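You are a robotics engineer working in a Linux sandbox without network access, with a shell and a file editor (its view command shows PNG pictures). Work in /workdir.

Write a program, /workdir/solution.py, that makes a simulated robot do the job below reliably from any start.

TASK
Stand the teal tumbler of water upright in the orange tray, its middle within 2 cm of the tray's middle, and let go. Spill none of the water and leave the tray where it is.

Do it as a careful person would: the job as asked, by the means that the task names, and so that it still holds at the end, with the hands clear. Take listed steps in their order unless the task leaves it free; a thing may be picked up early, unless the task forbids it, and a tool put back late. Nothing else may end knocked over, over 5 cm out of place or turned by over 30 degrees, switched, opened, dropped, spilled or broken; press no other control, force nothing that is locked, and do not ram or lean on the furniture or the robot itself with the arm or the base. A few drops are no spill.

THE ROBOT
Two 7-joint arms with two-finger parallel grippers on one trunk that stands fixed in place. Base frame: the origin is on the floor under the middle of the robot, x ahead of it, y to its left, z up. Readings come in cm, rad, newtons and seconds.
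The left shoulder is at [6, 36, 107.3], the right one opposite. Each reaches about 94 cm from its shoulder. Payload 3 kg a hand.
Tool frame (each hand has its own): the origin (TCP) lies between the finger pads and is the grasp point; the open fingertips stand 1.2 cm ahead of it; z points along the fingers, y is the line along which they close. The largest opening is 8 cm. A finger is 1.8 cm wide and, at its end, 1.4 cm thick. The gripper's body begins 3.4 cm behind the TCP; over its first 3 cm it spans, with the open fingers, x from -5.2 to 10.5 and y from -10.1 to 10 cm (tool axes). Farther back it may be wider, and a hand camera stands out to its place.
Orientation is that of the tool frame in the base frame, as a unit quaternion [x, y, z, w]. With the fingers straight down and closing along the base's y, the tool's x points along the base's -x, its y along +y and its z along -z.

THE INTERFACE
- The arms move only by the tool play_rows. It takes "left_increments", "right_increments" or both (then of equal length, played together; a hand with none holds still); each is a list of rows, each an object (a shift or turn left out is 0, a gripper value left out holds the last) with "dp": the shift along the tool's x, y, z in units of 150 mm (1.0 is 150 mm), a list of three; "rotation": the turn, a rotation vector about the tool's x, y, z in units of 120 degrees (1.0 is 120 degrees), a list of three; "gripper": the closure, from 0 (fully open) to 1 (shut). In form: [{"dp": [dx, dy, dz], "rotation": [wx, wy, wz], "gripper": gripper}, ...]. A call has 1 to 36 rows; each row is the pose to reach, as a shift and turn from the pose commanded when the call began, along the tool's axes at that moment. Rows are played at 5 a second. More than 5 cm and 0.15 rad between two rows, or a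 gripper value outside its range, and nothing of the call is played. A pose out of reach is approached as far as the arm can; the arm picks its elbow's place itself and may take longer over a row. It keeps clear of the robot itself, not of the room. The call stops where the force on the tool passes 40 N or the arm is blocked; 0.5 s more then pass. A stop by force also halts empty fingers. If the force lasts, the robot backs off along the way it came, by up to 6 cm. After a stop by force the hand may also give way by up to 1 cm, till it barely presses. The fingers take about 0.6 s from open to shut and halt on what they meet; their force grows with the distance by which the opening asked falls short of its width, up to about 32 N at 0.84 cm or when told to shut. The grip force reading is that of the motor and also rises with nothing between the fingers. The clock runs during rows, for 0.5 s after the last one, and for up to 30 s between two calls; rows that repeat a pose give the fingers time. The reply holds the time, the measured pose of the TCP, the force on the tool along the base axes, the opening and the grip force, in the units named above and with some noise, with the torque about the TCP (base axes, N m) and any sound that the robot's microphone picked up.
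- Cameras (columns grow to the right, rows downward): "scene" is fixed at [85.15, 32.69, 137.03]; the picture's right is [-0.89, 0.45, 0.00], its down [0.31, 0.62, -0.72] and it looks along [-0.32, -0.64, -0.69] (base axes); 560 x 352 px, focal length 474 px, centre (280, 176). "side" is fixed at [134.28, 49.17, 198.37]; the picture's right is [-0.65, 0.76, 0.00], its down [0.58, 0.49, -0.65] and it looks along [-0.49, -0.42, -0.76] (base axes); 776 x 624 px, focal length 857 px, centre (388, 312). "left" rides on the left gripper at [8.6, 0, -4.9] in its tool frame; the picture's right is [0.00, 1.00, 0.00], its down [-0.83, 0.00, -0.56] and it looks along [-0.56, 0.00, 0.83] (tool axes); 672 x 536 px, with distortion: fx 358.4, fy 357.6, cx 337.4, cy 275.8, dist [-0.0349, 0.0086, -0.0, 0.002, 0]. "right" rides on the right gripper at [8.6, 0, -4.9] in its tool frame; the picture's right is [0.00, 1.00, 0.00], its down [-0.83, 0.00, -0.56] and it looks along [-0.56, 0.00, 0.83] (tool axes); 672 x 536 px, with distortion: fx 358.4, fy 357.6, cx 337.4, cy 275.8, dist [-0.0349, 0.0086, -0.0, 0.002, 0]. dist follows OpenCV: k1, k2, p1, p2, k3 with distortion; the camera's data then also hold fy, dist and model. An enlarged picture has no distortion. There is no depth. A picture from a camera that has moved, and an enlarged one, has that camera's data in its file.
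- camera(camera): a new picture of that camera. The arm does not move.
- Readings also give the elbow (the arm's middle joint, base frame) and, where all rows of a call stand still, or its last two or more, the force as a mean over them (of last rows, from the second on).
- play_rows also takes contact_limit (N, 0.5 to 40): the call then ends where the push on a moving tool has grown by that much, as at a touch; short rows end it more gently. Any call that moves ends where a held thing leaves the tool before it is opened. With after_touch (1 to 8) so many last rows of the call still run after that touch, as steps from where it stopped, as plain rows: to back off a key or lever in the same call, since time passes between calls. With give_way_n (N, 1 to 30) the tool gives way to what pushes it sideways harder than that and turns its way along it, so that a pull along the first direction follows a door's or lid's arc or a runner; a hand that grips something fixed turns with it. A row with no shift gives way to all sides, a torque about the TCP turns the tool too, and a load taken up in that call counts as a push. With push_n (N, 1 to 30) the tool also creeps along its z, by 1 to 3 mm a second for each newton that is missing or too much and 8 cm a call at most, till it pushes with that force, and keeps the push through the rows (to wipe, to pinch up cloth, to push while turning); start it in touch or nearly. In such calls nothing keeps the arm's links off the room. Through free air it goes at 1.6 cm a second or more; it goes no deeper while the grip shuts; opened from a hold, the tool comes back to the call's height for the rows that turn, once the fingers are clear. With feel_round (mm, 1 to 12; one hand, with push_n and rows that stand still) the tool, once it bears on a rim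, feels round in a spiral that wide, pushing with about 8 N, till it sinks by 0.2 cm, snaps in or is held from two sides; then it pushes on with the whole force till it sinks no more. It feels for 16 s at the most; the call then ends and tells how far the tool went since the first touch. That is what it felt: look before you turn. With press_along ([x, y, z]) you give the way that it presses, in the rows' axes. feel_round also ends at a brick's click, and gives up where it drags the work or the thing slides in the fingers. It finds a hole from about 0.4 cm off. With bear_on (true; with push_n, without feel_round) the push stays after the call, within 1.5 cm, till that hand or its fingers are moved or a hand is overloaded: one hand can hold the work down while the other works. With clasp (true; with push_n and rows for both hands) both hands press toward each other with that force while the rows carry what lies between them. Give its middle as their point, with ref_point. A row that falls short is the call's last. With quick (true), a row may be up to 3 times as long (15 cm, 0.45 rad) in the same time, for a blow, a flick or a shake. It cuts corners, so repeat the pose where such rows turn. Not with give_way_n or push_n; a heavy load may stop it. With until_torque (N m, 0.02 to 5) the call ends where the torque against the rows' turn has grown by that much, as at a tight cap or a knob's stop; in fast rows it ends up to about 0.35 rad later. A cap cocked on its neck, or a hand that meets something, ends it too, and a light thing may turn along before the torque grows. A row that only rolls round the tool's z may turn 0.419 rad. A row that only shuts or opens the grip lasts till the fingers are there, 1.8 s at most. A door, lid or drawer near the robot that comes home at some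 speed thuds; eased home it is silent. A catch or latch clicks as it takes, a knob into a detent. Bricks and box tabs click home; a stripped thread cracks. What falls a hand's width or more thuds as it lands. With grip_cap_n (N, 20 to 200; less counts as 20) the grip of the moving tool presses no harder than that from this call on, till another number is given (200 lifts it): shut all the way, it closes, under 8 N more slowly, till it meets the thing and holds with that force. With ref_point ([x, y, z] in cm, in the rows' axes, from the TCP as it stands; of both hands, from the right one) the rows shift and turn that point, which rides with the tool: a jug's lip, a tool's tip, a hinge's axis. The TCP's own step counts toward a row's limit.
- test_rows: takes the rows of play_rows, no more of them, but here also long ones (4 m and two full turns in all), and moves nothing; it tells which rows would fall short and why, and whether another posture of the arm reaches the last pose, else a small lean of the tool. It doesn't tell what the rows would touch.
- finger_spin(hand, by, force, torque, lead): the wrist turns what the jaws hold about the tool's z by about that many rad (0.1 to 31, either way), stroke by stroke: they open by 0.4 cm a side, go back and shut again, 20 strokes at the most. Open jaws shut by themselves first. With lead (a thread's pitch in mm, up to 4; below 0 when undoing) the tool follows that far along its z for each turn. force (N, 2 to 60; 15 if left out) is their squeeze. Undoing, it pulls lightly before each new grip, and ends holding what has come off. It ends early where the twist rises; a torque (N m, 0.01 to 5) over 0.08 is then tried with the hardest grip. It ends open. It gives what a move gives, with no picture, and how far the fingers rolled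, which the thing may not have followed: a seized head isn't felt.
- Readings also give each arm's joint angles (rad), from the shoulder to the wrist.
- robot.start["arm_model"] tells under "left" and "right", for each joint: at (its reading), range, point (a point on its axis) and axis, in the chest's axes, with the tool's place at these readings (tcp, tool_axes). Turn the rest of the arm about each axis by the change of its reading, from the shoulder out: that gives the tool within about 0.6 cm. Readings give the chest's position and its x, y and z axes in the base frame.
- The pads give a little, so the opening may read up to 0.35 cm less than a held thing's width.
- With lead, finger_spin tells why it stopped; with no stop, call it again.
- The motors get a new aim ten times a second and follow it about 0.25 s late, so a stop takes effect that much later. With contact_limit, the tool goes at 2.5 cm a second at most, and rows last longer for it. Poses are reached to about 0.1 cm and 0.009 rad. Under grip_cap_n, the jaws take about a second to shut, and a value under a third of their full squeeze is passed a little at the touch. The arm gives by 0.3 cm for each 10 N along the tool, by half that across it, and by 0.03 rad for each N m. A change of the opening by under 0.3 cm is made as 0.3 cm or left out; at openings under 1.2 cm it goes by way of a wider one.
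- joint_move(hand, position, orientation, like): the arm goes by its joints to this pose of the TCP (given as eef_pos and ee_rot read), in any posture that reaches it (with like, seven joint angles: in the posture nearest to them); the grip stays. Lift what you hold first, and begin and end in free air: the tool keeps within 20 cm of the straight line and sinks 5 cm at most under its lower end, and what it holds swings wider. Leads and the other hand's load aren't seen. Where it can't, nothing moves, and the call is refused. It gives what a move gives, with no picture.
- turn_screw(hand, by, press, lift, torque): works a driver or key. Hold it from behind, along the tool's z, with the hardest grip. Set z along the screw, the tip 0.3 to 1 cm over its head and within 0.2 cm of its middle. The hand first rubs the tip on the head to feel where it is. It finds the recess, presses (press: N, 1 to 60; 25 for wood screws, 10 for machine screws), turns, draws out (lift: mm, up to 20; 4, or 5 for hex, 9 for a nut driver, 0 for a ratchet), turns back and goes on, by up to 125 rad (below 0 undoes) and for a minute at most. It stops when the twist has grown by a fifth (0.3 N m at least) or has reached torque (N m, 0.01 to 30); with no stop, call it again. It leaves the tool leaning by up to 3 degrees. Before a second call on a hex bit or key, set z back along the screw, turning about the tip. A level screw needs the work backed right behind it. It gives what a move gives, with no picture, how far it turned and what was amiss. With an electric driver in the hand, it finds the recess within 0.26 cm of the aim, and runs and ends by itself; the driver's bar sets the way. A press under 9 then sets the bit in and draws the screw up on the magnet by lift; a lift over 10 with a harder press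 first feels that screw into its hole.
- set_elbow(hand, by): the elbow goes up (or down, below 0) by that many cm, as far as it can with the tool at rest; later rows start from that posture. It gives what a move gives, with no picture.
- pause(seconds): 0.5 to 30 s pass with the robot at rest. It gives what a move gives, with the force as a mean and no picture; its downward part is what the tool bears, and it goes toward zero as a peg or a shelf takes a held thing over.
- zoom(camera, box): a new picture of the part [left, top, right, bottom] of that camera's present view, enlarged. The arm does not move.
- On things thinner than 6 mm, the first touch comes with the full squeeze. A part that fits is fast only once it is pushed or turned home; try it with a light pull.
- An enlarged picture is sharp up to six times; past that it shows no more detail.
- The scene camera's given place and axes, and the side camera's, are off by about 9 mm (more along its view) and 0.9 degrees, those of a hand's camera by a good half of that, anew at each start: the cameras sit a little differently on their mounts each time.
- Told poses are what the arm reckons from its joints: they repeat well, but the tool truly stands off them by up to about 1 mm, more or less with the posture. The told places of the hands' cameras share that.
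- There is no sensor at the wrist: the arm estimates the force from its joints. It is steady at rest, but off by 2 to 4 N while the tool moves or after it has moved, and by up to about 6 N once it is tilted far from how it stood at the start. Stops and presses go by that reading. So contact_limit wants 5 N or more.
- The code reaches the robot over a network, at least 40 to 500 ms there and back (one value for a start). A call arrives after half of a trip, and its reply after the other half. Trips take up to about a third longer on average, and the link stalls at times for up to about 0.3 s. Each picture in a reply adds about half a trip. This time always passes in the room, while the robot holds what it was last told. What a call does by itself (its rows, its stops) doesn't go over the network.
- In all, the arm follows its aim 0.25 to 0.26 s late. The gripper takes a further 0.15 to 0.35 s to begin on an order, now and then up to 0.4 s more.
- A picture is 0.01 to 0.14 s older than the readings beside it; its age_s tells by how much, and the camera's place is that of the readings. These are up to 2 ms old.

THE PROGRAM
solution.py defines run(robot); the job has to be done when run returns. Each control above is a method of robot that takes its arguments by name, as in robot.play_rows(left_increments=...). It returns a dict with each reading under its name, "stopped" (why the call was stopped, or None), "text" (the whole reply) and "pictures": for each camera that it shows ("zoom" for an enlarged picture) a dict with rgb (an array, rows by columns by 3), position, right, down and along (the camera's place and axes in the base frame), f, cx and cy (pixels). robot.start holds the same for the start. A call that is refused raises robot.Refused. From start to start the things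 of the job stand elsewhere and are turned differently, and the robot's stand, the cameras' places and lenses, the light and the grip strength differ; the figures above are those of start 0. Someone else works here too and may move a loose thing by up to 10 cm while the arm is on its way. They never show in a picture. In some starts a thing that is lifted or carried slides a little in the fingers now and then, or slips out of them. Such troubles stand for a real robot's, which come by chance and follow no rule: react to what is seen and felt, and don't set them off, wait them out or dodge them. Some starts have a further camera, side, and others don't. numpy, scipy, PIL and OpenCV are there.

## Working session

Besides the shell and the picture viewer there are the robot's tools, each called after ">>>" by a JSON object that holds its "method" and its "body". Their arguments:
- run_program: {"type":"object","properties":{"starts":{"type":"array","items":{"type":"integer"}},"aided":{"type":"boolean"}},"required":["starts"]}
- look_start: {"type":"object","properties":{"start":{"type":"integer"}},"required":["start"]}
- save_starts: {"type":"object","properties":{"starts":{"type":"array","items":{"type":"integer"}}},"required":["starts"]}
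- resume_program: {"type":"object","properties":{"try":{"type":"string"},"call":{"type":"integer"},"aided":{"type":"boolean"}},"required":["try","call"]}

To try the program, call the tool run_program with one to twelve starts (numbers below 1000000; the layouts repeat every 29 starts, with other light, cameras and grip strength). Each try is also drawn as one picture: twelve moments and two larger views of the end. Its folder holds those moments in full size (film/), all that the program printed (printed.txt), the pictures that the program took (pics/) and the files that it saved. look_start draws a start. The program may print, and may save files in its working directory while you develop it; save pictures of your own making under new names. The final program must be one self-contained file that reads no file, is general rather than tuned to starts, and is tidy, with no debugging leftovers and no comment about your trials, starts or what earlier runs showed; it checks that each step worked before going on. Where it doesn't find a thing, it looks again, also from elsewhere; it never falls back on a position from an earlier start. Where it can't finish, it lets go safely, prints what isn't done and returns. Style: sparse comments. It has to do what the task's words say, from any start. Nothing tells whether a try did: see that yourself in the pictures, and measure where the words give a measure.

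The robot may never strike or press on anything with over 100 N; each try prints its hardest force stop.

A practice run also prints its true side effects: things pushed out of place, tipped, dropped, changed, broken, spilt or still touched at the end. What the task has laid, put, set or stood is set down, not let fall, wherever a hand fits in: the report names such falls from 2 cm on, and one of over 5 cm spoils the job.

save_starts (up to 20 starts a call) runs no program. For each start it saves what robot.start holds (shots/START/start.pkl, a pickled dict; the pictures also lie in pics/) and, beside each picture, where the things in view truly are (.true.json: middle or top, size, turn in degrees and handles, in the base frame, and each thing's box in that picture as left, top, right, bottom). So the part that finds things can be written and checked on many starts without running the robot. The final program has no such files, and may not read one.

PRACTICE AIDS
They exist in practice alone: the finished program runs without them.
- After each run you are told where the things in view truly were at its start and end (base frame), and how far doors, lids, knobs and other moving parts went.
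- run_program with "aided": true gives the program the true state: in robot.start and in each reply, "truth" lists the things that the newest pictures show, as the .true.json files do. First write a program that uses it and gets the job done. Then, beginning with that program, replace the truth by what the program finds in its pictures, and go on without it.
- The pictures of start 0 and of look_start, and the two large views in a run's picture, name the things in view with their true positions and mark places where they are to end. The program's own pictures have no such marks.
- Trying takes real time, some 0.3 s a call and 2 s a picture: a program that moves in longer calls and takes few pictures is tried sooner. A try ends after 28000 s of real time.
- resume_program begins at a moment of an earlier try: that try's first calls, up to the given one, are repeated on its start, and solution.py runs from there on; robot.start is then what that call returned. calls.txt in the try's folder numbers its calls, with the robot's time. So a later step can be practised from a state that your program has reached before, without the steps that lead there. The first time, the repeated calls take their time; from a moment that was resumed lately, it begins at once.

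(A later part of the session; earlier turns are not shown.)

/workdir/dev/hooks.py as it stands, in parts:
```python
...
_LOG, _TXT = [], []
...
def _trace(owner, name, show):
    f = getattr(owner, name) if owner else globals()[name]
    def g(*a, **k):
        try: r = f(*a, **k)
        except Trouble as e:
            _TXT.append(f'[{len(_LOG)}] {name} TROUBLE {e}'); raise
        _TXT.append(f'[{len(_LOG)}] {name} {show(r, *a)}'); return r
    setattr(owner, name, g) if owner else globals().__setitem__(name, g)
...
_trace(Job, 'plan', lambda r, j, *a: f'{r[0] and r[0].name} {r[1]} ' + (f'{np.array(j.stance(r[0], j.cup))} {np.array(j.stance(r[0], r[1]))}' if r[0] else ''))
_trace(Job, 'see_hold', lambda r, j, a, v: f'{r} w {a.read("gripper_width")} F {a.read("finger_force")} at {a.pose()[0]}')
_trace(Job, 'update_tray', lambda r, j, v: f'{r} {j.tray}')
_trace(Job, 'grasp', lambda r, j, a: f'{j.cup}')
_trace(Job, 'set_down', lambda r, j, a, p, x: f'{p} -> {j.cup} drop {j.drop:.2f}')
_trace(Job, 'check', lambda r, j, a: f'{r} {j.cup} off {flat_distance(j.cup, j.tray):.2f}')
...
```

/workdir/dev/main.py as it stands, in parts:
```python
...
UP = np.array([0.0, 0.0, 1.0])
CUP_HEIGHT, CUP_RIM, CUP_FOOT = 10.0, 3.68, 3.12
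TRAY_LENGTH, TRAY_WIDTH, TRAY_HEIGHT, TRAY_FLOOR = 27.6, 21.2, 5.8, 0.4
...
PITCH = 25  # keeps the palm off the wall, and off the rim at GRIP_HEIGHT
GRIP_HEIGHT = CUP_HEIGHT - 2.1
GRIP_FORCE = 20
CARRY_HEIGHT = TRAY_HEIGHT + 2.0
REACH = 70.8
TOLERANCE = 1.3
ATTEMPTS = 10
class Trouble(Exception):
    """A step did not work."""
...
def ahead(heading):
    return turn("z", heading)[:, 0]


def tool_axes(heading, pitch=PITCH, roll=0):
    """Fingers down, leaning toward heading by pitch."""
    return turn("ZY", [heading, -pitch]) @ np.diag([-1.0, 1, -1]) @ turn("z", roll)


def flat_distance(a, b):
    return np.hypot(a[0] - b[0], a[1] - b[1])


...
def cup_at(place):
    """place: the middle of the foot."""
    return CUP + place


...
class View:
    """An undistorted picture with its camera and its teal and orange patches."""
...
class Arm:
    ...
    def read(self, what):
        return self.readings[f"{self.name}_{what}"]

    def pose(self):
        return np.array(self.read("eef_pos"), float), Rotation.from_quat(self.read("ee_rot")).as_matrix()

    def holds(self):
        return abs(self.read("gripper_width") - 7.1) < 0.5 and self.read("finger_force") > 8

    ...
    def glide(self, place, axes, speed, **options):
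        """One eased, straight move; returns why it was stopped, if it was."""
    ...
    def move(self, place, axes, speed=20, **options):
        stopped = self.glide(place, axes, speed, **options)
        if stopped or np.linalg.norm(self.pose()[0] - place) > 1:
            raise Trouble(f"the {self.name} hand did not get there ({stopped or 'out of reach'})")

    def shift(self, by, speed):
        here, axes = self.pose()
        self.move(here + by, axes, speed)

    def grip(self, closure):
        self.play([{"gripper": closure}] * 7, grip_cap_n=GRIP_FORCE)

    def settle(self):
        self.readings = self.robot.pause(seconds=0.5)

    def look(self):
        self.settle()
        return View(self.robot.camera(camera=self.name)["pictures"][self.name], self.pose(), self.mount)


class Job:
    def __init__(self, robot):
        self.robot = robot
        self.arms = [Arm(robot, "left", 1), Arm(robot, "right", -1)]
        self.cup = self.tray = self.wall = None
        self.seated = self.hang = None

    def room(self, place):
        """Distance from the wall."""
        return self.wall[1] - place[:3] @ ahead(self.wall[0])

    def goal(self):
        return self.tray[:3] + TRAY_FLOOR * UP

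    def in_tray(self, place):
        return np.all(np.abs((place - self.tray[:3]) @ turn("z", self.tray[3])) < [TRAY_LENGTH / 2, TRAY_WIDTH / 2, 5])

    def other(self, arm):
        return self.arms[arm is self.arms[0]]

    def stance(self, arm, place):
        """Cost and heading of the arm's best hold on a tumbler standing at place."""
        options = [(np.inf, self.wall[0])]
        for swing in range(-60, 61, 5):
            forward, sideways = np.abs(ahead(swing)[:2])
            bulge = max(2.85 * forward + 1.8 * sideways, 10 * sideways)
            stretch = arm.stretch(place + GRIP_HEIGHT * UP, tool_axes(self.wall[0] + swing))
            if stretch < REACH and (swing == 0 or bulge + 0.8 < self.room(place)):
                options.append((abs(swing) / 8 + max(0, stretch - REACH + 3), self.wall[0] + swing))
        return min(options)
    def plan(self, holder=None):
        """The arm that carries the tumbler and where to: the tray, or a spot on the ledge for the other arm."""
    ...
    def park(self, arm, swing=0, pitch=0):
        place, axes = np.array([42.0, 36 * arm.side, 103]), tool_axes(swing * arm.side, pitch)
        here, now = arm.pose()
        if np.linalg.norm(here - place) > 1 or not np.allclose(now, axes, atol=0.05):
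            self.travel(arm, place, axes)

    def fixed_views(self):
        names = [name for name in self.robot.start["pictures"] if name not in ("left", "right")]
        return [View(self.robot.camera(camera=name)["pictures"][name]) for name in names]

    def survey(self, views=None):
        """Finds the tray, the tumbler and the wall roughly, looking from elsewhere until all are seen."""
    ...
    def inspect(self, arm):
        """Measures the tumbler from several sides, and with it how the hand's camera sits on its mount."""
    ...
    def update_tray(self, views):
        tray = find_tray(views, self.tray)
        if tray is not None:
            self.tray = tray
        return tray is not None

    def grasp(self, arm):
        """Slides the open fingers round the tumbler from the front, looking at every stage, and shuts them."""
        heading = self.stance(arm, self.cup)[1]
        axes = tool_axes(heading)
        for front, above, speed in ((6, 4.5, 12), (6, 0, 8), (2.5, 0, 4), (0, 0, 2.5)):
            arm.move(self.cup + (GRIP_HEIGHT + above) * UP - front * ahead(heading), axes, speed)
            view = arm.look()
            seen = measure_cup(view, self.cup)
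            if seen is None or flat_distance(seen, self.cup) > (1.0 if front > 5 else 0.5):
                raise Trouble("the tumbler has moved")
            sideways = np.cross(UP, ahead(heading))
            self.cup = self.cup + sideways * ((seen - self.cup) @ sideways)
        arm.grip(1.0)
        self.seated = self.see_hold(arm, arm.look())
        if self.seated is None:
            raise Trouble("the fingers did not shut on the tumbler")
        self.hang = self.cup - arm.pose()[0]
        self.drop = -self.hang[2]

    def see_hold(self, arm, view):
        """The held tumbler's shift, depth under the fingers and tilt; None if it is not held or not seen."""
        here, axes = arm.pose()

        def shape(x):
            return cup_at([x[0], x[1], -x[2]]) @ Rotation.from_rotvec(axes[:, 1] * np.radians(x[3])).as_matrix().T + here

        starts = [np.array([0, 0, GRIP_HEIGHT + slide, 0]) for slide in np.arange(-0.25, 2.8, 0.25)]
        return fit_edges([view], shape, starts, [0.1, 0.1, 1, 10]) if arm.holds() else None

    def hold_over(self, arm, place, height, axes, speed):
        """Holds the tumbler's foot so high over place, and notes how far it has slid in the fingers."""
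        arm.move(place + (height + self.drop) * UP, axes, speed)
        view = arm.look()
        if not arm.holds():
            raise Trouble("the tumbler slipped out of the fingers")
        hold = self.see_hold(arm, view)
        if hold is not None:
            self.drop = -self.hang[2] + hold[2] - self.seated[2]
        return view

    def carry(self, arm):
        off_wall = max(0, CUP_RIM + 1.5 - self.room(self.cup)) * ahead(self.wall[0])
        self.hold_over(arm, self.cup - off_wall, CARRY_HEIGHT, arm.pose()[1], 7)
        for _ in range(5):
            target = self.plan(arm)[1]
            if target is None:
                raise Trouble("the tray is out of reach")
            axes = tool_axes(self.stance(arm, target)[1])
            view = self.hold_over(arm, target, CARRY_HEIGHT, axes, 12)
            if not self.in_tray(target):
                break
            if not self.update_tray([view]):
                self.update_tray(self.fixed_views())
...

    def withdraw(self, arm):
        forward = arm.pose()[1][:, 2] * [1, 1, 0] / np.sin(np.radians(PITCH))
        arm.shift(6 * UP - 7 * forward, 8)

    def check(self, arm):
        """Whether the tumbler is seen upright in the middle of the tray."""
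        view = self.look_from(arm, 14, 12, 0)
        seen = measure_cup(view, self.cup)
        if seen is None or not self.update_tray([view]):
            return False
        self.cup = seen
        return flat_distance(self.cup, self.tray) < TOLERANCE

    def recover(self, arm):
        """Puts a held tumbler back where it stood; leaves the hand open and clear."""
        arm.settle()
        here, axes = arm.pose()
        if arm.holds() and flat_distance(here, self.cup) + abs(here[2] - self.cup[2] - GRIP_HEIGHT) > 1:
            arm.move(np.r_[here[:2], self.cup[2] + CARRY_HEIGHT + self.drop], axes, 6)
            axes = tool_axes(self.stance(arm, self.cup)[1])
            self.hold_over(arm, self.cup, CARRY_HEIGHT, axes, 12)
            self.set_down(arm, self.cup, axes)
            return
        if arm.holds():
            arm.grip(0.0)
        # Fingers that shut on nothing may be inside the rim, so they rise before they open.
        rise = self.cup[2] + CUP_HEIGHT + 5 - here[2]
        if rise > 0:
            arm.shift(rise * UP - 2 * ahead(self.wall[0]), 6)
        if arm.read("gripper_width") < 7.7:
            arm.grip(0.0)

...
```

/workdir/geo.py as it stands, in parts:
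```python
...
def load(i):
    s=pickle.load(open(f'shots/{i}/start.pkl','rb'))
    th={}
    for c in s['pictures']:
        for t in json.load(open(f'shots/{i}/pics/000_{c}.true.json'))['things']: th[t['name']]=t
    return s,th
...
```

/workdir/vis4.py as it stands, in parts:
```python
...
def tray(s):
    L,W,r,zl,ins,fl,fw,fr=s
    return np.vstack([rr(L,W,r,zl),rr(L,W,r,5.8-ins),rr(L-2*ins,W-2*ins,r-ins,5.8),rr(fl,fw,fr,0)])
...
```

```bash
cd /workdir; cat runs/008_start19/trace.txt; echo; cat runs/008_start26/trace.txt; python - <<'E'
import pickle
for r,lo in (('008_start19',29),('008_start26',28)):
    st,log=pickle.load(open(f'runs/{r}/log.pkl','rb'))
    for i in range(lo,lo+7):
        n,k,rep=log[i]
        print(r,i+1,n,{a:(len(b) if isinstance(b,list) else b) for a,b in k.items()})
        print('   ',rep['text'][:900].replace('\n',' | '))
E
```

```text
[0] survey cup [ 53.59 -36.99  65.08] tray [ 80.28 -10.36  65.34  46.3 ] wall [-45.48  74.38]
[0] plan right [ 80.28 -10.36  65.74] [  0.   -45.48] [  0.59 -45.48]
[14] update_tray True [81.08 -9.58 65.2  45.19]
[14] inspect right cup [ 54.1  -36.76  65.2 ] room 10.7 tray [81.08 -9.58 65.2  45.19] wall [-45.48  74.83] mount [ 0.54  0.19 -1.04  0.34  0.22 -0.05]
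[14] plan right [81.08 -9.58 65.6 ] [  0.   -45.48] [  1.65 -45.48]
[17] measure_cup (array([ 0.02, -0.01,  0.05]), np.float64(0.93))
[20] measure_cup (array([ 0.06, -0.06, -0.  ]), np.float64(0.84))
[23] measure_cup (array([0.02, 0.01, 0.06]), np.float64(0.82))
[26] measure_cup (array([-0.05,  0.06,  0.  ]), np.float64(0.73))
[29] see_hold [-0.11  0.11  7.66 -0.49] w 7.17 F 16.5 at [ 54.12 -36.75  73.06]
[29] grasp [ 54.13 -36.74  65.2 ]
[32] see_hold [-0.11  0.1   7.76 -0.85] w 7.17 F 16.9 at [ 54.18 -36.72  80.92]
[32] plan right [81.08 -9.58 65.6 ] [  0.   -45.48] [  1.65 -45.48]
   call 33 stopped: stopped in row 7 (right hand): the held thing left the tool; the commanded pose is now the
[33] carry TROUBLE the right hand did not get there (stopped in row 7 (right hand): the held thing left the tool; the commanded pose is now the measured one)
[41] survey cup [ 54.54 -36.68  65.3 ] tray [80.78 -9.38 65.54 45.2 ] wall [-45.48  74.83]
[41] plan right [80.78 -9.38 65.94] [  0.   -45.48] [  1.39 -45.48]
[53] update_tray True [80.98 -9.49 65.08 45.43]
[53] inspect right cup [ 54.71 -36.64  65.08] room 10.4 tray [80.98 -9.49 65.08 45.43] wall [-45.48  74.84] mount [ 0.53  0.06 -0.94  0.44  0.05  0.16]
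[53] plan right [80.98 -9.49 65.48] [  0.   -45.48] [  1.62 -45.48]
[56] measure_cup (array([ 0.03, -0.02,  0.03]), np.float64(0.92))
[59] measure_cup (array([ 0.06, -0.06,  0.  ]), np.float64(0.74))
[62] measure_cup (array([-0.  , -0.02,  0.01]), np.float64(0.85))
[65] measure_cup (array([-0.07,  0.06,  0.01]), np.float64(0.73))
[68] see_hold [-0.06  0.08  7.68 -0.27] w 7.04 F 16.9 at [ 54.66 -36.65  72.97]
[68] grasp [ 54.7  -36.65  65.08]
[71] see_hold [-0.05  0.07  7.74 -0.39] w 7.04 F 15.9 at [ 54.71 -36.64  80.81]
[71] plan right [80.98 -9.49 65.48] [  0.   -45.48] [  1.62 -45.48]
[74] see_hold [-0.04  0.05  7.77 -0.47] w 7.04 F 16.8 at [81.02 -9.53 81.21]
[74] update_tray True [80.84 -9.6  65.16 44.11]
[77] see_hold [-0.04  0.06  7.75 -0.22] w 7.04 F 16.3 at [81.06 -9.49 75.23]
   call 78 stopped: stopped in row 27 (right hand): the force on the tool changed by as much as was asked; the
[80] set_down [80.98 -9.49 65.48] -> [81.04 -9.47 65.48] drop 7.96
[80] carry 
[83] measure_cup (array([ 0.08, -0.2 ,  0.03]), np.float64(0.92))
[83] update_tray True [80.79 -9.6  65.17 44.48]
[83] check True [81.12 -9.67 65.5 ] off 0.34
clock 129.7

[0] survey cup [ 56.64 -32.05  65.18] tray [80.54 -9.38 65.25 44.92] wall [-44.8   74.31]
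[0] plan right [80.54 -9.38 65.65] [  0.  -44.8] [  1.17 -44.8 ]
[16] update_tray True [80.88 -9.53 65.34 46.56]
[16] inspect right cup [ 56.47 -32.44  65.34] room 12.0 tray [80.88 -9.53 65.34 46.56] wall [-45.3   74.81] mount [ 0.33 -0.15  0.2   0.39  0.41  0.05]
[16] plan right [80.88 -9.53 65.74] [  0.  -45.3] [  1.44 -45.3 ]
[19] measure_cup (array([ 0.02, -0.01,  0.02]), np.float64(0.91))
[22] measure_cup (array([ 0.06, -0.08, -0.01]), np.float64(0.92))
[25] measure_cup (array([ 0.02, -0.01,  0.01]), np.float64(0.93))
[28] measure_cup (array([-0.04,  0.02,  0.01]), np.float64(0.72))
[31] see_hold [-0.08  0.09  7.74 -0.65] w 7.06 F 17.3 at [ 56.48 -32.44  73.23]
[31] grasp [ 56.46 -32.45  65.34]
   call 32 stopped: stopped in row 7 (right hand): the held thing left the tool; the commanded pose is now the
[32] carry TROUBLE the right hand did not get there (stopped in row 7 (right hand): the held thing left the tool; the commanded pose is now the measured one)
[41] survey cup [ 56.89 -33.69  65.38] tray [80.86 -9.37 65.   48.71] wall [-45.3   74.81]
[41] plan right [80.86 -9.37 65.4 ] [  0.  -45.3] [  1.56 -45.3 ]
[53] update_tray True [80.82 -9.59 65.11 46.  ]
[53] inspect right cup [ 56.93 -33.77  65.11] room 11.1 tray [80.82 -9.59 65.11 46.  ] wall [-44.8   75.25] mount [ 0.2  -0.42  0.35  0.61  0.18  0.23]
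[53] plan right [80.82 -9.59 65.51] [  0.  -44.8] [  1.35 -44.8 ]
[56] measure_cup (array([-0.01, -0.01,  0.03]), np.float64(0.9))
[59] measure_cup (array([-0.01, -0.02, -0.01]), np.float64(0.92))
[62] measure_cup (array([-0.05,  0.04,  0.01]), np.float64(0.92))
[65] measure_cup (array([-0.12,  0.1 ,  0.01]), np.float64(0.74))
[68] see_hold [-0.2   0.1   7.8  -0.98] w 7.19 F 17.0 at [ 56.88 -33.79  73.01]
[68] grasp [ 56.9  -33.8   65.11]
[71] see_hold [-0.2   0.09  7.86 -1.19] w 7.19 F 17.0 at [ 56.85 -33.83  80.82]
[71] plan right [80.82 -9.59 65.51] [  0.  -44.8] [  1.35 -44.8 ]
[74] see_hold [-0.19  0.08  7.88 -1.34] w 7.19 F 17.2 at [80.91 -9.57 81.35]
[74] update_tray True [80.79 -9.76 65.17 44.53]
[77] see_hold [-0.19  0.08  7.92 -1.58] w 7.19 F 16.0 at [80.8  -9.64 75.3 ]
   call 78 stopped: stopped in row 26 (right hand): the force on the tool changed by as much as was asked; the
[80] set_down [80.82 -9.59 65.51] -> [80.85 -9.57 65.51] drop 8.02
[80] carry 
[83] measure_cup (array([ 0.1 , -0.19,  0.02]), np.float64(0.93))
[83] update_tray True [80.9  -9.69 65.19 44.8 ]
[83] check True [80.95 -9.76 65.54] off 0.09
clock 142.2
008_start19 30 play_rows {'right_increments': 9}
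    clock: 49.0 | left_eef_pos: [42.04, 35.96, 102.99] | left_ee_rot: [0.0, 1.0, 0.001, 0.001] | left_wrist_force: [-1.4, 1.4, 0.8] | left_wrist_torque: [-0.11, -0.11, -0.12] | left_gripper_width: 8.01 | left_finger_force: 0.0 | left_joint angles: [0.162, -0.545, -0.161, 2.71, -0.101, 0.97, 0.084] | left_elbow: [-3.11, 38.8, 138.48] | right_eef_pos: [54.18, -36.7, 80.93] | right_ee_rot: [0.375, 0.901, -0.083, 0.202] | right_wrist_force: [-1.9, -1.1, -4.7] | right_wrist_torque: [-0.07, -0.22, 0.1] | right_gripper_width: 7.17 | right_finger_force: 17.0 | right_joint angles: [0.946, 0.525, -0.817, 2.602, -0.003, -0.077, 1.038] | right_elbow: [22.98, -22.71, 131.79] | right joints allow a turn about the tool's z of: [2.094, -5.76] | chest position: [0.03, -0.01, 107.3] | chest axes: [[1.0, 0.0, -0.0001], [0.0, 1.0, 0.0001], [0.0001, -0.0001, 1.0]]
008_start19 31 pause {'seconds': 0.5}
    clock: 50.1 | left_eef_pos: [42.03, 35.97, 102.99] | left_ee_rot: [0.0, 1.0, 0.0, 0.001] | left_wrist_force: [-1.4, 1.7, 0.8] | left_mean force: [-1.41, 1.5, 0.88] | left_wrist_torque: [-0.12, -0.12, -0.12] | left_gripper_width: 8.01 | left_finger_force: 0.0 | left_joint angles: [0.162, -0.545, -0.161, 2.71, -0.101, 0.97, 0.084] | left_elbow: [-3.11, 38.8, 138.48] | right_eef_pos: [54.18, -36.72, 80.92] | right_ee_rot: [0.375, 0.901, -0.083, 0.202] | right_wrist_force: [-1.9, -1.0, -4.6] | right_mean force: [-1.94, -0.98, -4.62] | right_wrist_torque: [-0.1, -0.23, 0.09] | right_gripper_width: 7.17 | right_finger_force: 16.9 | right_joint angles: [0.946, 0.527, -0.817, 2.602, -0.003, -0.077, 1.038] | right_elbow: [22.98, -22.71, 131.79] | chest position: [0.02, 0.0, 107.3] | chest axes: [[1.0, 0.0, 0.0], [0.0, 1.0, 0.0], [0.0, 0.0, 1.0]]
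008_start19 32 camera {'camera': 'right'}
    taken
008_start19 33 play_rows {'right_increments': 26}
    clock: 53.3 | left_eef_pos: [42.02, 35.97, 103.0] | left_ee_rot: [0.0, 1.0, 0.001, 0.001] | left_wrist_force: [-1.1, 2.0, 2.5] | left_wrist_torque: [-0.25, -0.07, -0.04] | left_gripper_width: 8.01 | left_finger_force: 0.1 | left_joint angles: [0.162, -0.545, -0.161, 2.71, -0.101, 0.97, 0.084] | left_elbow: [-3.11, 38.8, 138.48] | right_eef_pos: [58.62, -32.28, 80.94] | right_ee_rot: [0.376, 0.9, -0.086, 0.2] | right_wrist_force: [-1.5, -3.4, 0.3] | right_wrist_torque: [0.29, -0.04, 0.18] | right_gripper_width: 5.28 | right_finger_force: 0.2 | right_joint angles: [0.946, 0.579, -0.766, 2.438, -0.049, 0.058, 1.15] | right_elbow: [23.7, -21.32, 130.49] | right joints allow a turn about the tool's z of: [1.92, -5.585] | chest position: [0.01, -0.01, 107.3] | chest axes: [[1.0, 0.0001, 0.0001], [-0.0001, 1.0, 0.0001], [-0.0001, -0.0001, 1.0]] | stopped in row 7 (right hand): the held thing left the tool; the commanded pose is now t
008_start19 34 pause {'seconds': 0.5}
    clock: 54.4 | left_eef_pos: [42.03, 35.97, 102.99] | left_ee_rot: [0.0, 1.0, 0.0, 0.001] | left_wrist_force: [-0.9, 1.9, 2.2] | left_mean force: [-0.99, 1.82, 2.38] | left_wrist_torque: [-0.22, -0.03, -0.03] | left_gripper_width: 8.01 | left_finger_force: 0.2 | left_joint angles: [0.162, -0.545, -0.161, 2.71, -0.101, 0.97, 0.084] | left_elbow: [-3.11, 38.81, 138.6] | right_eef_pos: [58.61, -32.26, 80.94] | right_ee_rot: [0.376, 0.9, -0.086, 0.2] | right_wrist_force: [-1.3, -2.8, 0.3] | right_mean force: [-1.28, -2.85, 0.4] | right_wrist_torque: [0.32, -0.03, 0.14] | right_gripper_width: 1.67 | right_finger_force: 1.0 | right_joint angles: [0.946, 0.578, -0.764, 2.438, -0.049, 0.058, 1.15] | right_elbow: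 [23.7, -21.32, 130.49] | chest position: [0.02, 0.0, 107.3] | chest axes: [[1.0, 0.0, 0.0], [0.0, 1.0, 0.0], [0.0, 0.0, 1.0]]
008_start19 35 play_rows {'right_increments': 7, 'grip_cap_n': 20}
    clock: 57.2 | left_eef_pos: [42.03, 35.97, 102.99] | left_ee_rot: [0.0, 1.0, 0.0, 0.001] | left_wrist_force: [-1.0, 1.8, 2.3] | left_mean force: [-1.02, 1.86, 2.35] | left_wrist_torque: [-0.22, -0.05, -0.03] | left_gripper_width: 8.01 | left_finger_force: 0.1 | left_joint angles: [0.162, -0.545, -0.161, 2.71, -0.101, 0.97, 0.084] | left_elbow: [-3.09, 38.79, 138.49] | right_eef_pos: [58.61, -32.26, 80.94] | right_ee_rot: [0.376, 0.9, -0.086, 0.2] | right_wrist_force: [-1.3, -2.8, 0.4] | right_mean force: [-1.31, -2.83, 0.4] | right_wrist_torque: [0.3, -0.05, 0.13] | right_gripper_width: 8.01 | right_finger_force: 0.0 | right_joint angles: [0.946, 0.578, -0.766, 2.438, -0.049, 0.058, 1.15] | right_elbow: [23.7, -21.32, 130.49] | right joints allow a turn about the tool's z of: [1.92, -5.585] | chest position: [0.02, 0.0, 107.3] | chest axes: [[1.0, 0.0, 0.0], [0.0, 1.0, 0.0], [0.0, 0.0, 1.0]]
008_start19 36 camera {'camera': 'scene'}
    taken
008_start26 29 play_rows {'right_increments': 7, 'grip_cap_n': 20}
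    clock: 50.6 | left_eef_pos: [42.01, 35.99, 103.02] | left_ee_rot: [0.0, 1.0, 0.0, 0.0] | left_wrist_force: [-1.3, -0.9, 0.2] | left_mean force: [-1.23, -1.01, 0.14] | left_wrist_torque: [0.1, -0.19, 0.09] | left_gripper_width: 7.99 | left_finger_force: 0.1 | left_joint angles: [0.157, -0.545, -0.155, 2.71, -0.098, 0.972, 0.079] | left_elbow: [-3.11, 38.7, 138.59] | right_eef_pos: [56.48, -32.44, 73.23] | right_ee_rot: [0.375, 0.901, -0.083, 0.201] | right_wrist_force: [0.9, 0.3, -0.2] | right_mean force: [0.94, 0.35, -0.13] | right_wrist_torque: [0.06, 0.2, 0.05] | right_gripper_width: 7.06 | right_finger_force: 17.3 | right_joint angles: [0.813, 0.761, -0.656, 2.412, -0.337, -0.12, 1.477] | right_elbow: [27.89, -20.2, 125.69] | right joints allow a turn about the tool's z of: [1.92, -5.934] | chest position: [0.01, 0.0, 107.31] | chest axes: [[1.0, 0.0, 0.0], [0.0, 1.0, 0.0], [0.0, 0.0, 1.0]]
008_start26 30 pause {'seconds': 0.5}
    clock: 52.0 | left_eef_pos: [42.01, 35.99, 103.02] | left_ee_rot: [0.0, 1.0, 0.0, 0.0] | left_wrist_force: [-1.4, -1.0, 0.1] | left_mean force: [-1.22, -1.03, 0.17] | left_wrist_torque: [0.11, -0.2, 0.1] | left_gripper_width: 7.99 | left_finger_force: 0.0 | left_joint angles: [0.157, -0.545, -0.155, 2.71, -0.098, 0.972, 0.079] | left_elbow: [-3.11, 38.7, 138.59] | right_eef_pos: [56.48, -32.44, 73.23] | right_ee_rot: [0.375, 0.901, -0.083, 0.201] | right_wrist_force: [0.9, 0.3, -0.1] | right_mean force: [0.94, 0.35, -0.12] | right_wrist_torque: [0.06, 0.2, 0.04] | right_gripper_width: 7.06 | right_finger_force: 17.3 | right_joint angles: [0.813, 0.761, -0.656, 2.412, -0.337, -0.12, 1.477] | right_elbow: [27.89, -20.2, 125.69] | chest position: [0.01, 0.0, 107.31] | chest axes: [[1.0, 0.0, 0.0], [0.0, 1.0, 0.0], [0.0, 0.0, 1.0]]
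008_start26 31 camera {'camera': 'right'}
    taken
008_start26 32 play_rows {'right_increments': 9}
    clock: 55.2 | left_eef_pos: [42.01, 35.99, 103.03] | left_ee_rot: [0.0, 1.0, 0.0, 0.0] | left_wrist_force: [-1.1, -1.0, 0.3] | left_wrist_torque: [0.11, -0.18, 0.11] | left_gripper_width: 7.99 | left_finger_force: 0.1 | left_joint angles: [0.157, -0.545, -0.155, 2.71, -0.098, 0.972, 0.079] | left_elbow: [-3.11, 38.7, 138.59] | right_eef_pos: [56.46, -32.48, 79.27] | right_ee_rot: [0.375, 0.901, -0.082, 0.201] | right_wrist_force: [2.2, -0.4, -0.6] | right_wrist_torque: [0.12, 0.36, -0.12] | right_gripper_width: 6.3 | right_finger_force: 0.2 | right_joint angles: [0.892, 0.574, -0.754, 2.485, -0.36, -0.014, 1.415] | right_elbow: [24.29, -22.3, 130.58] | right joints allow a turn about the tool's z of: [1.92, -5.76] | chest position: [0.01, 0.0, 107.31] | chest axes: [[1.0, 0.0001, 0.0001], [-0.0001, 1.0, 0.0], [-0.0001, 0.0, 1.0]] | stopped in row 7 (right hand): the held thing left the tool; the commanded pose is now the measu
008_start26 33 pause {'seconds': 0.5}
    clock: 56.5 | left_eef_pos: [42.01, 35.99, 103.02] | left_ee_rot: [0.0, 1.0, 0.0, 0.0] | left_wrist_force: [-1.2, -0.9, 0.2] | left_mean force: [-1.26, -1.1, 0.2] | left_wrist_torque: [0.08, -0.19, 0.12] | left_gripper_width: 7.99 | left_finger_force: 0.1 | left_joint angles: [0.157, -0.545, -0.155, 2.71, -0.098, 0.972, 0.079] | left_elbow: [-3.11, 38.7, 138.59] | right_eef_pos: [56.47, -32.48, 79.25] | right_ee_rot: [0.375, 0.901, -0.082, 0.201] | right_wrist_force: [2.4, -0.4, -0.5] | right_mean force: [2.39, -0.39, -0.36] | right_wrist_torque: [0.15, 0.33, -0.03] | right_gripper_width: 3.86 | right_finger_force: 0.1 | right_joint angles: [0.892, 0.574, -0.754, 2.484, -0.36, -0.012, 1.417] | right_elbow: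 [24.29, -22.3, 130.58] | chest position: [0.01, 0.0, 107.31] | chest axes: [[1.0, 0.0, 0.0], [0.0, 1.0, 0.0], [0.0, 0.0, 1.0]]
008_start26 34 play_rows {'right_increments': 3}
    clock: 57.9 | left_eef_pos: [42.01, 35.98, 103.02] | left_ee_rot: [0.0, 1.0, 0.0, 0.0] | left_wrist_force: [-1.0, -1.1, 0.2] | left_wrist_torque: [0.1, -0.17, 0.13] | left_gripper_width: 7.99 | left_finger_force: 0.0 | left_joint angles: [0.157, -0.545, -0.155, 2.71, -0.098, 0.972, 0.079] | left_elbow: [-3.11, 38.7, 138.59] | right_eef_pos: [55.0, -31.12, 80.33] | right_ee_rot: [0.375, 0.901, -0.081, 0.202] | right_wrist_force: [2.7, 0.0, -0.7] | right_wrist_torque: [0.23, 0.19, -0.18] | right_gripper_width: 1.06 | right_finger_force: 0.2 | right_joint angles: [0.993, 0.534, -0.815, 2.532, -0.356, 0.005, 1.438] | right_elbow: [22.5, -21.69, 131.59] | right joints allow a turn about the tool's z of: [1.92, -5.76] | chest position: [0.01, -0.01, 107.31] | chest axes: [[1.0, 0.0, 0.0], [0.0, 1.0, 0.0001], [0.0, -0.0001, 1.0]]
008_start26 35 play_rows {'right_increments': 7, 'grip_cap_n': 20}
    clock: 61.0 | left_eef_pos: [42.01, 35.99, 103.02] | left_ee_rot: [0.0, 1.0, 0.0, 0.0] | left_wrist_force: [-1.3, -1.2, 0.3] | left_mean force: [-1.27, -1.13, 0.2] | left_wrist_torque: [0.11, -0.19, 0.12] | left_gripper_width: 7.99 | left_finger_force: 0.0 | left_joint angles: [0.157, -0.545, -0.155, 2.71, -0.098, 0.972, 0.079] | left_elbow: [-3.11, 38.7, 138.59] | right_eef_pos: [54.99, -31.12, 80.33] | right_ee_rot: [0.375, 0.901, -0.081, 0.202] | right_wrist_force: [2.7, 0.1, -0.5] | right_mean force: [2.61, 0.13, -0.53] | right_wrist_torque: [0.2, 0.17, -0.18] | right_gripper_width: 7.99 | right_finger_force: 0.0 | right_joint angles: [0.993, 0.534, -0.815, 2.532, -0.356, 0.005, 1.438] | right_elbow: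 [22.5, -21.69, 131.59] | right joints allow a turn about the tool's z of: [1.92, -5.76] | chest position: [0.01, 0.0, 107.31] | chest axes: [[1.0, 0.0, 0.0], [0.0, 1.0, 0.0], [0.0, 0.0, 1.0]]
```

View /workdir/runs/008_start19/film.png

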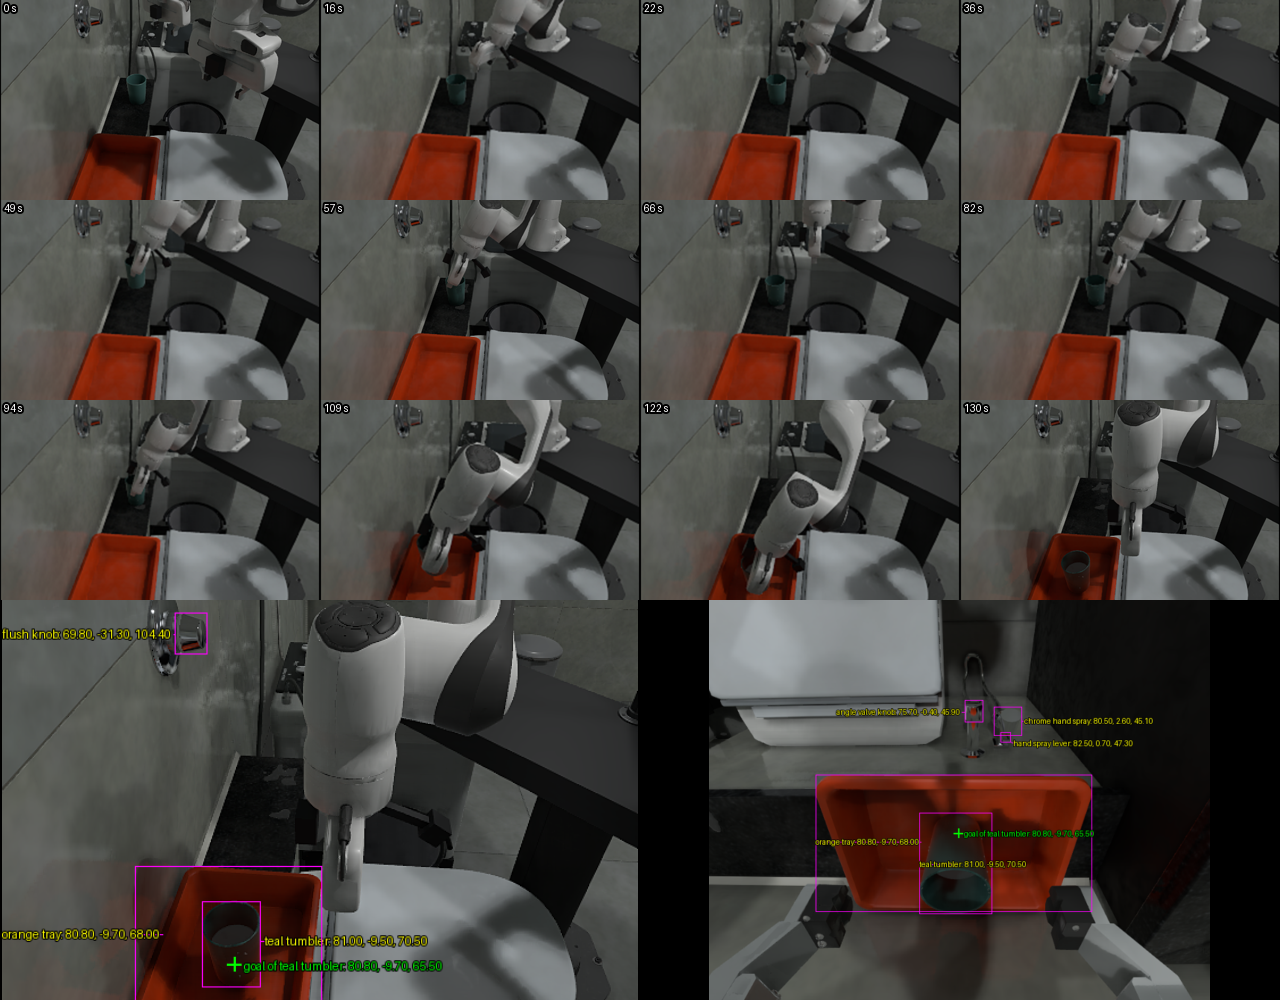

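```bash
cd /workdir; cat dev/sum.py; python - <<'E'
import glob,re,json,numpy as np
for d in sorted(glob.glob('runs/00[678]_*')):
    t=open(d+'/trace.txt').read()
    s=int(d.split('start')[1])
    sv=re.search(r'survey cup \[([^\]]*)\]',t); ins=re.search(r'inspect \w+ cup \[([^\]]*)\]',t)
    f=lambda m: np.array(m.group(1).split(),float)
    tr=None
    for j in glob.glob(f'shots/{s}/pics/*.true.json'):
        x=json.load(open(j))
        x=x if isinstance(x,list) else x.get('things',x)
        for th in x:
            if 'tumbler' in str(th.get('name')): tr=th
    p=np.array(tr.get('middle',tr.get('position')))[:2] if tr else None
    print(d[5:], np.round(f(sv)[:2]-p,1), np.round(f(ins)[:2]-p,1))
E
```

```text
import sys,re,glob
for d in sorted(glob.glob(f'runs/{sys.argv[1]}_*'),key=lambda d:int(re.findall(r'\d+',d)[-1])):
    t=open(d+'/trace.txt').read().replace('array','').replace('np.float64','')
    hold=[m.split() for m in re.findall(r'see_hold \[(.*?)\]',t)]
    sl=[f'{float(h[2])-float(hold[0][2]):.1f}/{float(h[3]):.0f}' for h in hold[1:]]
    print(d[5:],'z',re.findall(r'inspect (\w)\w+ cup \[.*? ([\d.]+) *\] room',t),'slide',' '.join(sl),'none',t.count('None'),'minmatch',min(re.findall(r'\]\), \(([\d.]+)\)\)',t) or ['-']),'off',re.findall(r'off ([\d.]+)',t),[l for l in t.split('\n') if 'TROUBLE' in l or ('stopped' in l and 'as much as' not in l)],'touch',t.count('as much as'))Traceback (most recent call last):
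  File "<stdin>", line 13, in <module>
IndexError: too many indices for array: array is 0-dimensional, but 1 were indexed
```

```bash
cd /workdir; ls shots/11 shots/11/pics; head -c 900 shots/11/pics/*scene.true.json
```

```text
shots/11:
pics
start.pkl

shots/11/pics:
000_left.json
000_left.png
000_left.true.json
000_right.json
000_right.png
000_right.true.json
000_scene.json
000_scene.png
000_scene.true.json
000_side.json
000_side.png
000_side.true.json
{"time_s": 0.0, "things": [{"name": "teal tumbler", "centre": [70.6, -12.6, 70.1], "size": [7.4, 7.2, 10.0], "yaw": -37.0, "tilt": 0, "foot_top_z": [65.1, 75.1], "box": [335, 125, 359, 164]}, {"name": "tray", "top": [66.7, 33.2, 65.5], "size": [22.4, 16.1], "yaw": 91.0}, {"name": "washer lid", "centre": [42.2, -68.0, 62.4], "handles": [[18.9, -68.0, 62.6]], "moves": "turns", "axis": [0.0, 1.0, 0.0], "pivot": [61.7, -68.0, 62.7], "now": -0.0, "shut_open": [0.0, 104.0], "box": [508, 114, 560, 194]}, {"name": "orange tray", "centre": [66.7, 33.2, 68.0], "size": [27.6, 21.3, 5.8], "yaw": 91.0, "tilt": 0, "foot_top_z": [65.1, 70.9], "box": [161, 171, 291, 257]}, {"name": "flush knob", "centre": [76.5, 12.2, 104.4], "handles": [[74.8, 12.2, 104.4]], "moves": "slides", "axis": [1.0, 0.0, 0.0], "now": -0.0, "shut_open": [0.0, 0.8]}, {"name": "wash timer", "centre": [70.1, -64.2, 64.1], "handles"
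```

```bash
cd /workdir; python - <<'E'
import glob,re,json,numpy as np
for d in sorted(glob.glob('runs/00[678]_*')):
    t=open(d+'/trace.txt').read()
    s=int(d.split('start')[1])
    sv=re.search(r'survey cup \[([^\]]*)\]',t); ins=re.search(r'inspect \w+ cup \[([^\]]*)\]',t)
    f=lambda m: np.array(m.group(1).split(),float)
    tr=None
    for j in glob.glob(f'shots/{s}/pics/*.true.json'):
        for th in json.load(open(j))['things']:
            if 'tumbler' in th['name']: tr=th
    p=np.array(tr['centre'])[:2]
    print(d[5:], np.round(f(sv)[:2]-p,1), np.round(f(ins)[:2]-p,1))
E
```

```text
006_start0 [0.5 0. ] [-0.  -0.1]
006_start12 [ 0.6 -0.2] [-0.1  0. ]
006_start20 [-0.7 -0.3] [-0.1  0. ]
006_start25 [-0.2 -0.5] [-0.2  0. ]
006_start4 [-0.7  0.3] [-0.  -0.1]
006_start7 [-1.  -0.4] [-0.  -0.1]
007_start1 [-0.5  0.1] [ 0.  -0.1]
007_start10 [0.8 0.5] [ 0. -0.]
007_start11 [ 0.1 -0.7] [-0.  0.]
007_start13 [-0.3 -0.6] [-0.1 -0. ]
007_start14 [-0.4 -0.2] [-0.1  0. ]
007_start15 [-0.1 -0.9] [-0.  0.]
007_start2 [-0.6 -0.5] [-0.1 -0. ]
007_start3 [-1.3 -0.4] [-0. -0.]
007_start5 [-1.2 -0.2] [-0.1 -0.1]
007_start6 [-0.1 -0.1] [-0.1  0. ]
007_start8 [-0.3 -0.2] [ 0. -0.]
007_start9 [-0.3 -0.4] [-0.   0.1]
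008_start16 [-0.9  0. ] [-0. -0.]
008_start17 [ 0.1 -0. ] [-0.1  0. ]
008_start18 [-0.1 -1. ] [ 0. -0.]
008_start19 [-0.6 -0.2] [-0.1  0. ]
008_start21 [ 0.5 -0.8] [ 0. -0.]
008_start22 [-0.5  0.4] [-0.  -0.1]
008_start23 [ 0.1 -0.6] [ 0.  -0.1]
008_start24 [-0.7 -0.4] [ 0.1 -0.1]
008_start26 [0.1 0.4] [-0. -0.]
008_start27 [-0.4  0.3] [ 0.1 -0. ]
008_start28 [-1.8  0.2] [-0.  -0.1]
008_start35 [ 0.2 -0.1] [ 0. -0.]
```

```bash
cd /workdir; cp dev/main.py dev/main_v2.py; python - <<'E'
s=open('dev/main.py').read()
def rep(a,b):
    global s
    assert s.count(a)==1,(s.count(a),a)
    s=s.replace(a,b)
rep("""CARRY_HEIGHT = TRAY_HEIGHT + 2.0
""","""MOST_SLIDE = 1.5
CARRY_HEIGHT = TRAY_HEIGHT + 2.0
""")
rep("""        self.seated = self.hang = None
""","""        self.seat = self.slide = 0.0
""")
i=s.index("        arm.grip(1.0)\n"); j=s.index("    def withdraw(self, arm):")
s=s[:i]+'''        arm.grip(1.0)
        self.slide, depth = 0.0, arm.see_hold(arm.look())
        if depth is None:
            raise Trouble("the fingers did not shut on the tumbler")
        self.seat = depth

    def hold_over(self, arm, place, height, axes, speed):
        """Holds the tumbler's foot so high over place, and notes how far it has slid in the fingers."""
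        arm.move(place + (height + GRIP_HEIGHT + self.slide) * UP, axes, speed)
        view = arm.look()
        if not arm.holds():
            raise Trouble("the tumbler slipped out of the fingers")
        depth = arm.see_hold(view)
        if depth is not None:
            self.slide = depth - self.seat
        return view

    def lift(self, arm):
        place = self.cup - max(0, CUP_RIM + 1.5 - self.room(self.cup)) * ahead(self.wall[0])
        axes = arm.pose()[1]
        self.hold_over(arm, place, CARRY_HEIGHT, axes, 7)
        if self.slide > MOST_SLIDE:
            raise Trouble("the tumbler has slid too far in the fingers")
        if self.slide > 0.3:
            arm.shift(self.slide * UP, 4)

    def carry(self, arm):
        for _ in range(5):
            target = self.plan(arm)[1]
            if target is None:
                raise Trouble("the tray is out of reach")
            view = self.hold_over(arm, target, CARRY_HEIGHT, tool_axes(self.stance(arm, target)[1]), 12)
            if not self.in_tray(target):
                return target
            if not self.update_tray([view]):
                self.update_tray(self.fixed_views())
            elif flat_distance(self.goal(), target) < 0.4:
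                return target
        raise Trouble("the tray was not found under the hand")

    def set_down(self, arm, place):
        self.hold_over(arm, place, 1.8, arm.pose()[1], 6)
        arm.touch_down(place[2] + GRIP_HEIGHT + self.slide)
        self.cup = np.r_[arm.pose()[0][:2], place[2]]
        if not arm.holds():
            raise Trouble("the tumbler slipped out of the fingers")
        arm.release()

'''+s[s.index("    def check(self, arm):"):]
rep('''    def look(self):
        self.settle()
        return View(self.robot.camera(camera=self.name)["pictures"][self.name], self.pose(), self.mount)
''','''    def look(self):
        self.settle()
        return View(self.robot.camera(camera=self.name)["pictures"][self.name], self.pose(), self.mount)

    def see_hold(self, view):
        """How far under the TCP the held tumbler's foot is; None if it is not held or not seen."""
        here, axes = self.pose()

        def shape(x):
            tilt = Rotation.from_rotvec(axes[:, 1] * np.radians(x[3]))
            return tilt.apply(cup_at([x[0], x[1], -x[2]])) + here

        starts = [np.array([0, 0, GRIP_HEIGHT + slide, 0]) for slide in np.arange(-0.25, 2.8, 0.25)]
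        hold = fit_edges([view], shape, starts, [0.1, 0.1, 1, 10]) if self.holds() else None
        return None if hold is None else hold[2]

    def touch_down(self, level):
        """Lowers the held tumbler until it stands, which is expected with the TCP at this level."""
        for _ in range(4):
            here, axes = self.pose()
            self.glide(np.r_[here[:2], level - 0.8], axes, 0.6, contact_limit=5)
            height = self.pose()[0][2]
            # The force reading drifts, so a touch too high up counts only if the next push gets no lower.
            if height < level + 0.4 or height > here[2] - 0.35 or not self.holds():
                return

    def release(self):
        """Opens the fingers and draws them back and up."""
        self.grip(0.0)
        if self.read("gripper_width") < 7.7:
            raise Trouble("the fingers did not open")
        forward = self.pose()[1][:, 2] * [1, 1, 0] / np.sin(np.radians(PITCH))
        self.shift(6 * UP - 7 * forward, 8)
''')
s=s[:s.index("    def recover(self, arm):")]+'''    def put_back(self, arm):
        here, axes = arm.pose()
        if flat_distance(here, self.cup) > 2.5:
            self.hold_over(arm, np.r_[here[:2], self.cup[2]], CARRY_HEIGHT, axes, 6)
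            self.hold_over(arm, self.cup, CARRY_HEIGHT, tool_axes(self.stance(arm, self.cup)[1]), 12)
        if arm.pose()[0][2] > self.cup[2] + GRIP_HEIGHT + 0.5:
            self.set_down(arm, self.cup)
        else:
            arm.release()

    def recover(self, arm):
        """Sets a held tumbler down, if possible where it stood; leaves the hand open and clear."""
        arm.settle()
        try:
            if arm.holds():
                self.put_back(arm)
        except (Trouble, self.robot.Refused):
            if arm.holds():
                arm.touch_down(self.cup[2] + GRIP_HEIGHT)
            if arm.holds():
                arm.grip(0.0)
        # Fingers that shut on nothing may be inside the rim, so they rise before they open.
        here, axes = arm.pose()
        clear = self.cup[2] + CUP_HEIGHT + 5
        if here[2] < clear:
            arm.glide(np.r_[here[:2], clear] - 1.5 * ahead(self.wall[0]), axes, 6)
        if arm.read("gripper_width") < 7.7:
            arm.grip(0.0)

    def attempt(self, arm):
        """Moves the tumbler once if need be; whether it then stands in the middle of the tray."""
        self.park(self.other(arm))
        self.inspect(arm)
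        if flat_distance(self.cup, self.tray) > TOLERANCE:
            carrier = self.plan()[0]
            if carrier is None:
                raise Trouble("the tumbler or the tray is out of reach")
            if carrier is not arm:
                return False
            self.grasp(arm)
            self.lift(arm)
            self.set_down(arm, self.carry(arm))
        return self.in_tray(self.cup) and self.check(arm)

    def work(self):
        self.survey([View(picture) for picture in self.robot.start["pictures"].values()])
        for _ in range(ATTEMPTS):
            arm = self.plan()[0] or min(self.arms, key=lambda arm: np.linalg.norm(self.cup - arm.shoulder))
            try:
                if self.attempt(arm):
                    return
            except (Trouble, self.robot.Refused) as trouble:
                print("Setback:", trouble)
                self.recover(arm)
                self.survey()
        raise Trouble("no attempt is left")


def run(robot):
    try:
        Job(robot).work()
    except (Trouble, robot.Refused) as trouble:
        print("Not done: the tumbler is not known to stand in the middle of the tray;", trouble)
    else:
        print("Done: the tumbler stands in the middle of the tray.")
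'''
open('dev/main.py','w').write(s)

h=open('dev/hooks.py').read()
h=h.replace("""_trace(Job, 'see_hold', lambda r, j, a, v: f'{r} w""","""_trace(Arm, 'see_hold', lambda r, a, v: f'{r} w""")
h=h.replace("""lambda r, j, a, p, x: f'{p} -> {j.cup} drop {j.drop:.2f}')""","""lambda r, j, a, p: f'{p} -> {j.cup} slide {j.slide:.2f}')
_trace(Arm, 'touch_down', lambda r, a, l: f'height over level {a.pose()[0][2] - l:.2f}')
_trace(Job, 'lift', lambda r, j, a: f'slide {j.slide:.2f}')
_trace(Job, 'recover', lambda r, j, a: f'{a.pose()[0]}')
_fe = fit_edges
def fit_edges(views, shape, starts, spread, *a):
    r = _fe(views, shape, starts, spread, *a)
    if len(spread) == 4: _TXT.append(f'   hold {r}')
    return r""")
open('dev/hooks.py','w').write(h)
t=open('dev/sum.py').read().replace("see_hold \\[","  hold \\[")
open('dev/sum.py','w').write(t)
E
awk 'length>120{print FILENAME": "FNR": "length}' dev/main.py; python -m pyflakes dev/main.py 2>&1 | head; sed -n '/^class Job/,$p' dev/main.py | sed -n '/def grasp/,/def hold_over/p'
```

```text
python3.13: No module named pyflakes
    def grasp(self, arm):
        """Slides the open fingers round the tumbler from the front, looking at every stage, and shuts them."""
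        heading = self.stance(arm, self.cup)[1]
        axes = tool_axes(heading)
        for front, above, speed in ((6, 4.5, 12), (6, 0, 8), (2.5, 0, 4), (0, 0, 2.5)):
            arm.move(self.cup + (GRIP_HEIGHT + above) * UP - front * ahead(heading), axes, speed)
            view = arm.look()
            seen = measure_cup(view, self.cup)
            if seen is None or flat_distance(seen, self.cup) > (1.0 if front > 5 else 0.5):
                raise Trouble("the tumbler has moved")
            sideways = np.cross(UP, ahead(heading))
            self.cup = self.cup + sideways * ((seen - self.cup) @ sideways)
        arm.grip(1.0)
        self.slide, depth = 0.0, arm.see_hold(arm.look())
        if depth is None:
            raise Trouble("the fingers did not shut on the tumbler")
        self.seat = depth

    def hold_over(self, arm, place, height, axes, speed):
```

```bash
cd /workdir; cat > dev/inject.py <<'E'


# fault injection for practice: which one is chosen by a hash of the start's pose
_KINDS = KINDS
_once = set()
def _first(k):
    if k in _once or k not in _ACTIVE: return False
    _once.add(k); _TXT.append(f'*** inject {k}'); return True
def _along(j): return np.cross(UP, ahead(j.wall[0]))
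def _wrap(owner, name, before=None, after=None):
    f = getattr(owner, name)
    def g(*a, **k):
        if before: before(*a)
        r = f(*a, **k)
        return after(r, *a) if after else r
    setattr(owner, name, g)
def _toward(j): return _along(j) * np.sign((j.tray[:3] - j.cup) @ _along(j))
def _s(r, j, *a):
    if _first('cup_survey'): j.cup = j.cup + 7 * _toward(j) - 7 * ahead(j.wall[0])
    return r
def _i(r, j, a):
    if _first('cup_inspect'): j.cup = j.cup + 4 * _toward(j)
    if _first('tray_inspect'): j.tray[:3] -= 9 * _toward(j)
    return r
def _c(r, j, a):
    if _first('put_back'): raise Trouble('injected')
    if _first('misplace'):
        r = r + 4 * _along(j) - 2 * ahead(j.wall[0])
        j.hold_over(a, r, CARRY_HEIGHT, a.pose()[1], 6)
    return r
def _k(r, j, a):
    if _first('in_tray'): raise Trouble('injected')
    return r
_wrap(Job, 'survey', after=_s); _wrap(Job, 'inspect', after=_i); _wrap(Job, 'carry', after=_c); _wrap(Job, 'check', after=_k)
_fv = Job.fixed_views
def _fixed(j):
    names = [n for n in j.robot.start['pictures'] if n not in ('left', 'right') and 'no_' + n not in _ACTIVE]
    return [View(j.robot.camera(camera=n)['pictures'][n]) for n in names]
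Job.fixed_views = _fixed
_run2 = run
_ACTIVE = set()
def run(robot):
    _ACTIVE.update(_KINDS)
    for n in ('side', 'scene'):
        if 'no_' + n in _ACTIVE: robot.start['pictures'].pop(n, None)
    _run2(robot)
E
cat > dev/mk.sh <<'E'
#!/bin/bash
cd /workdir
if [ -z "$1" ]; then cat dev/main.py dev/hooks.py > solution.py
else cat dev/main.py dev/hooks.py > solution.py; sed "s/= KINDS/= '$1'.split(',')/" dev/inject.py >> solution.py; fi
python -c "import solution"
E
chmod +x dev/mk.sh; dev/mk.sh no_side,cup_survey,cup_inspect,put_back,misplace,in_tray
```

```text
(no output)
```

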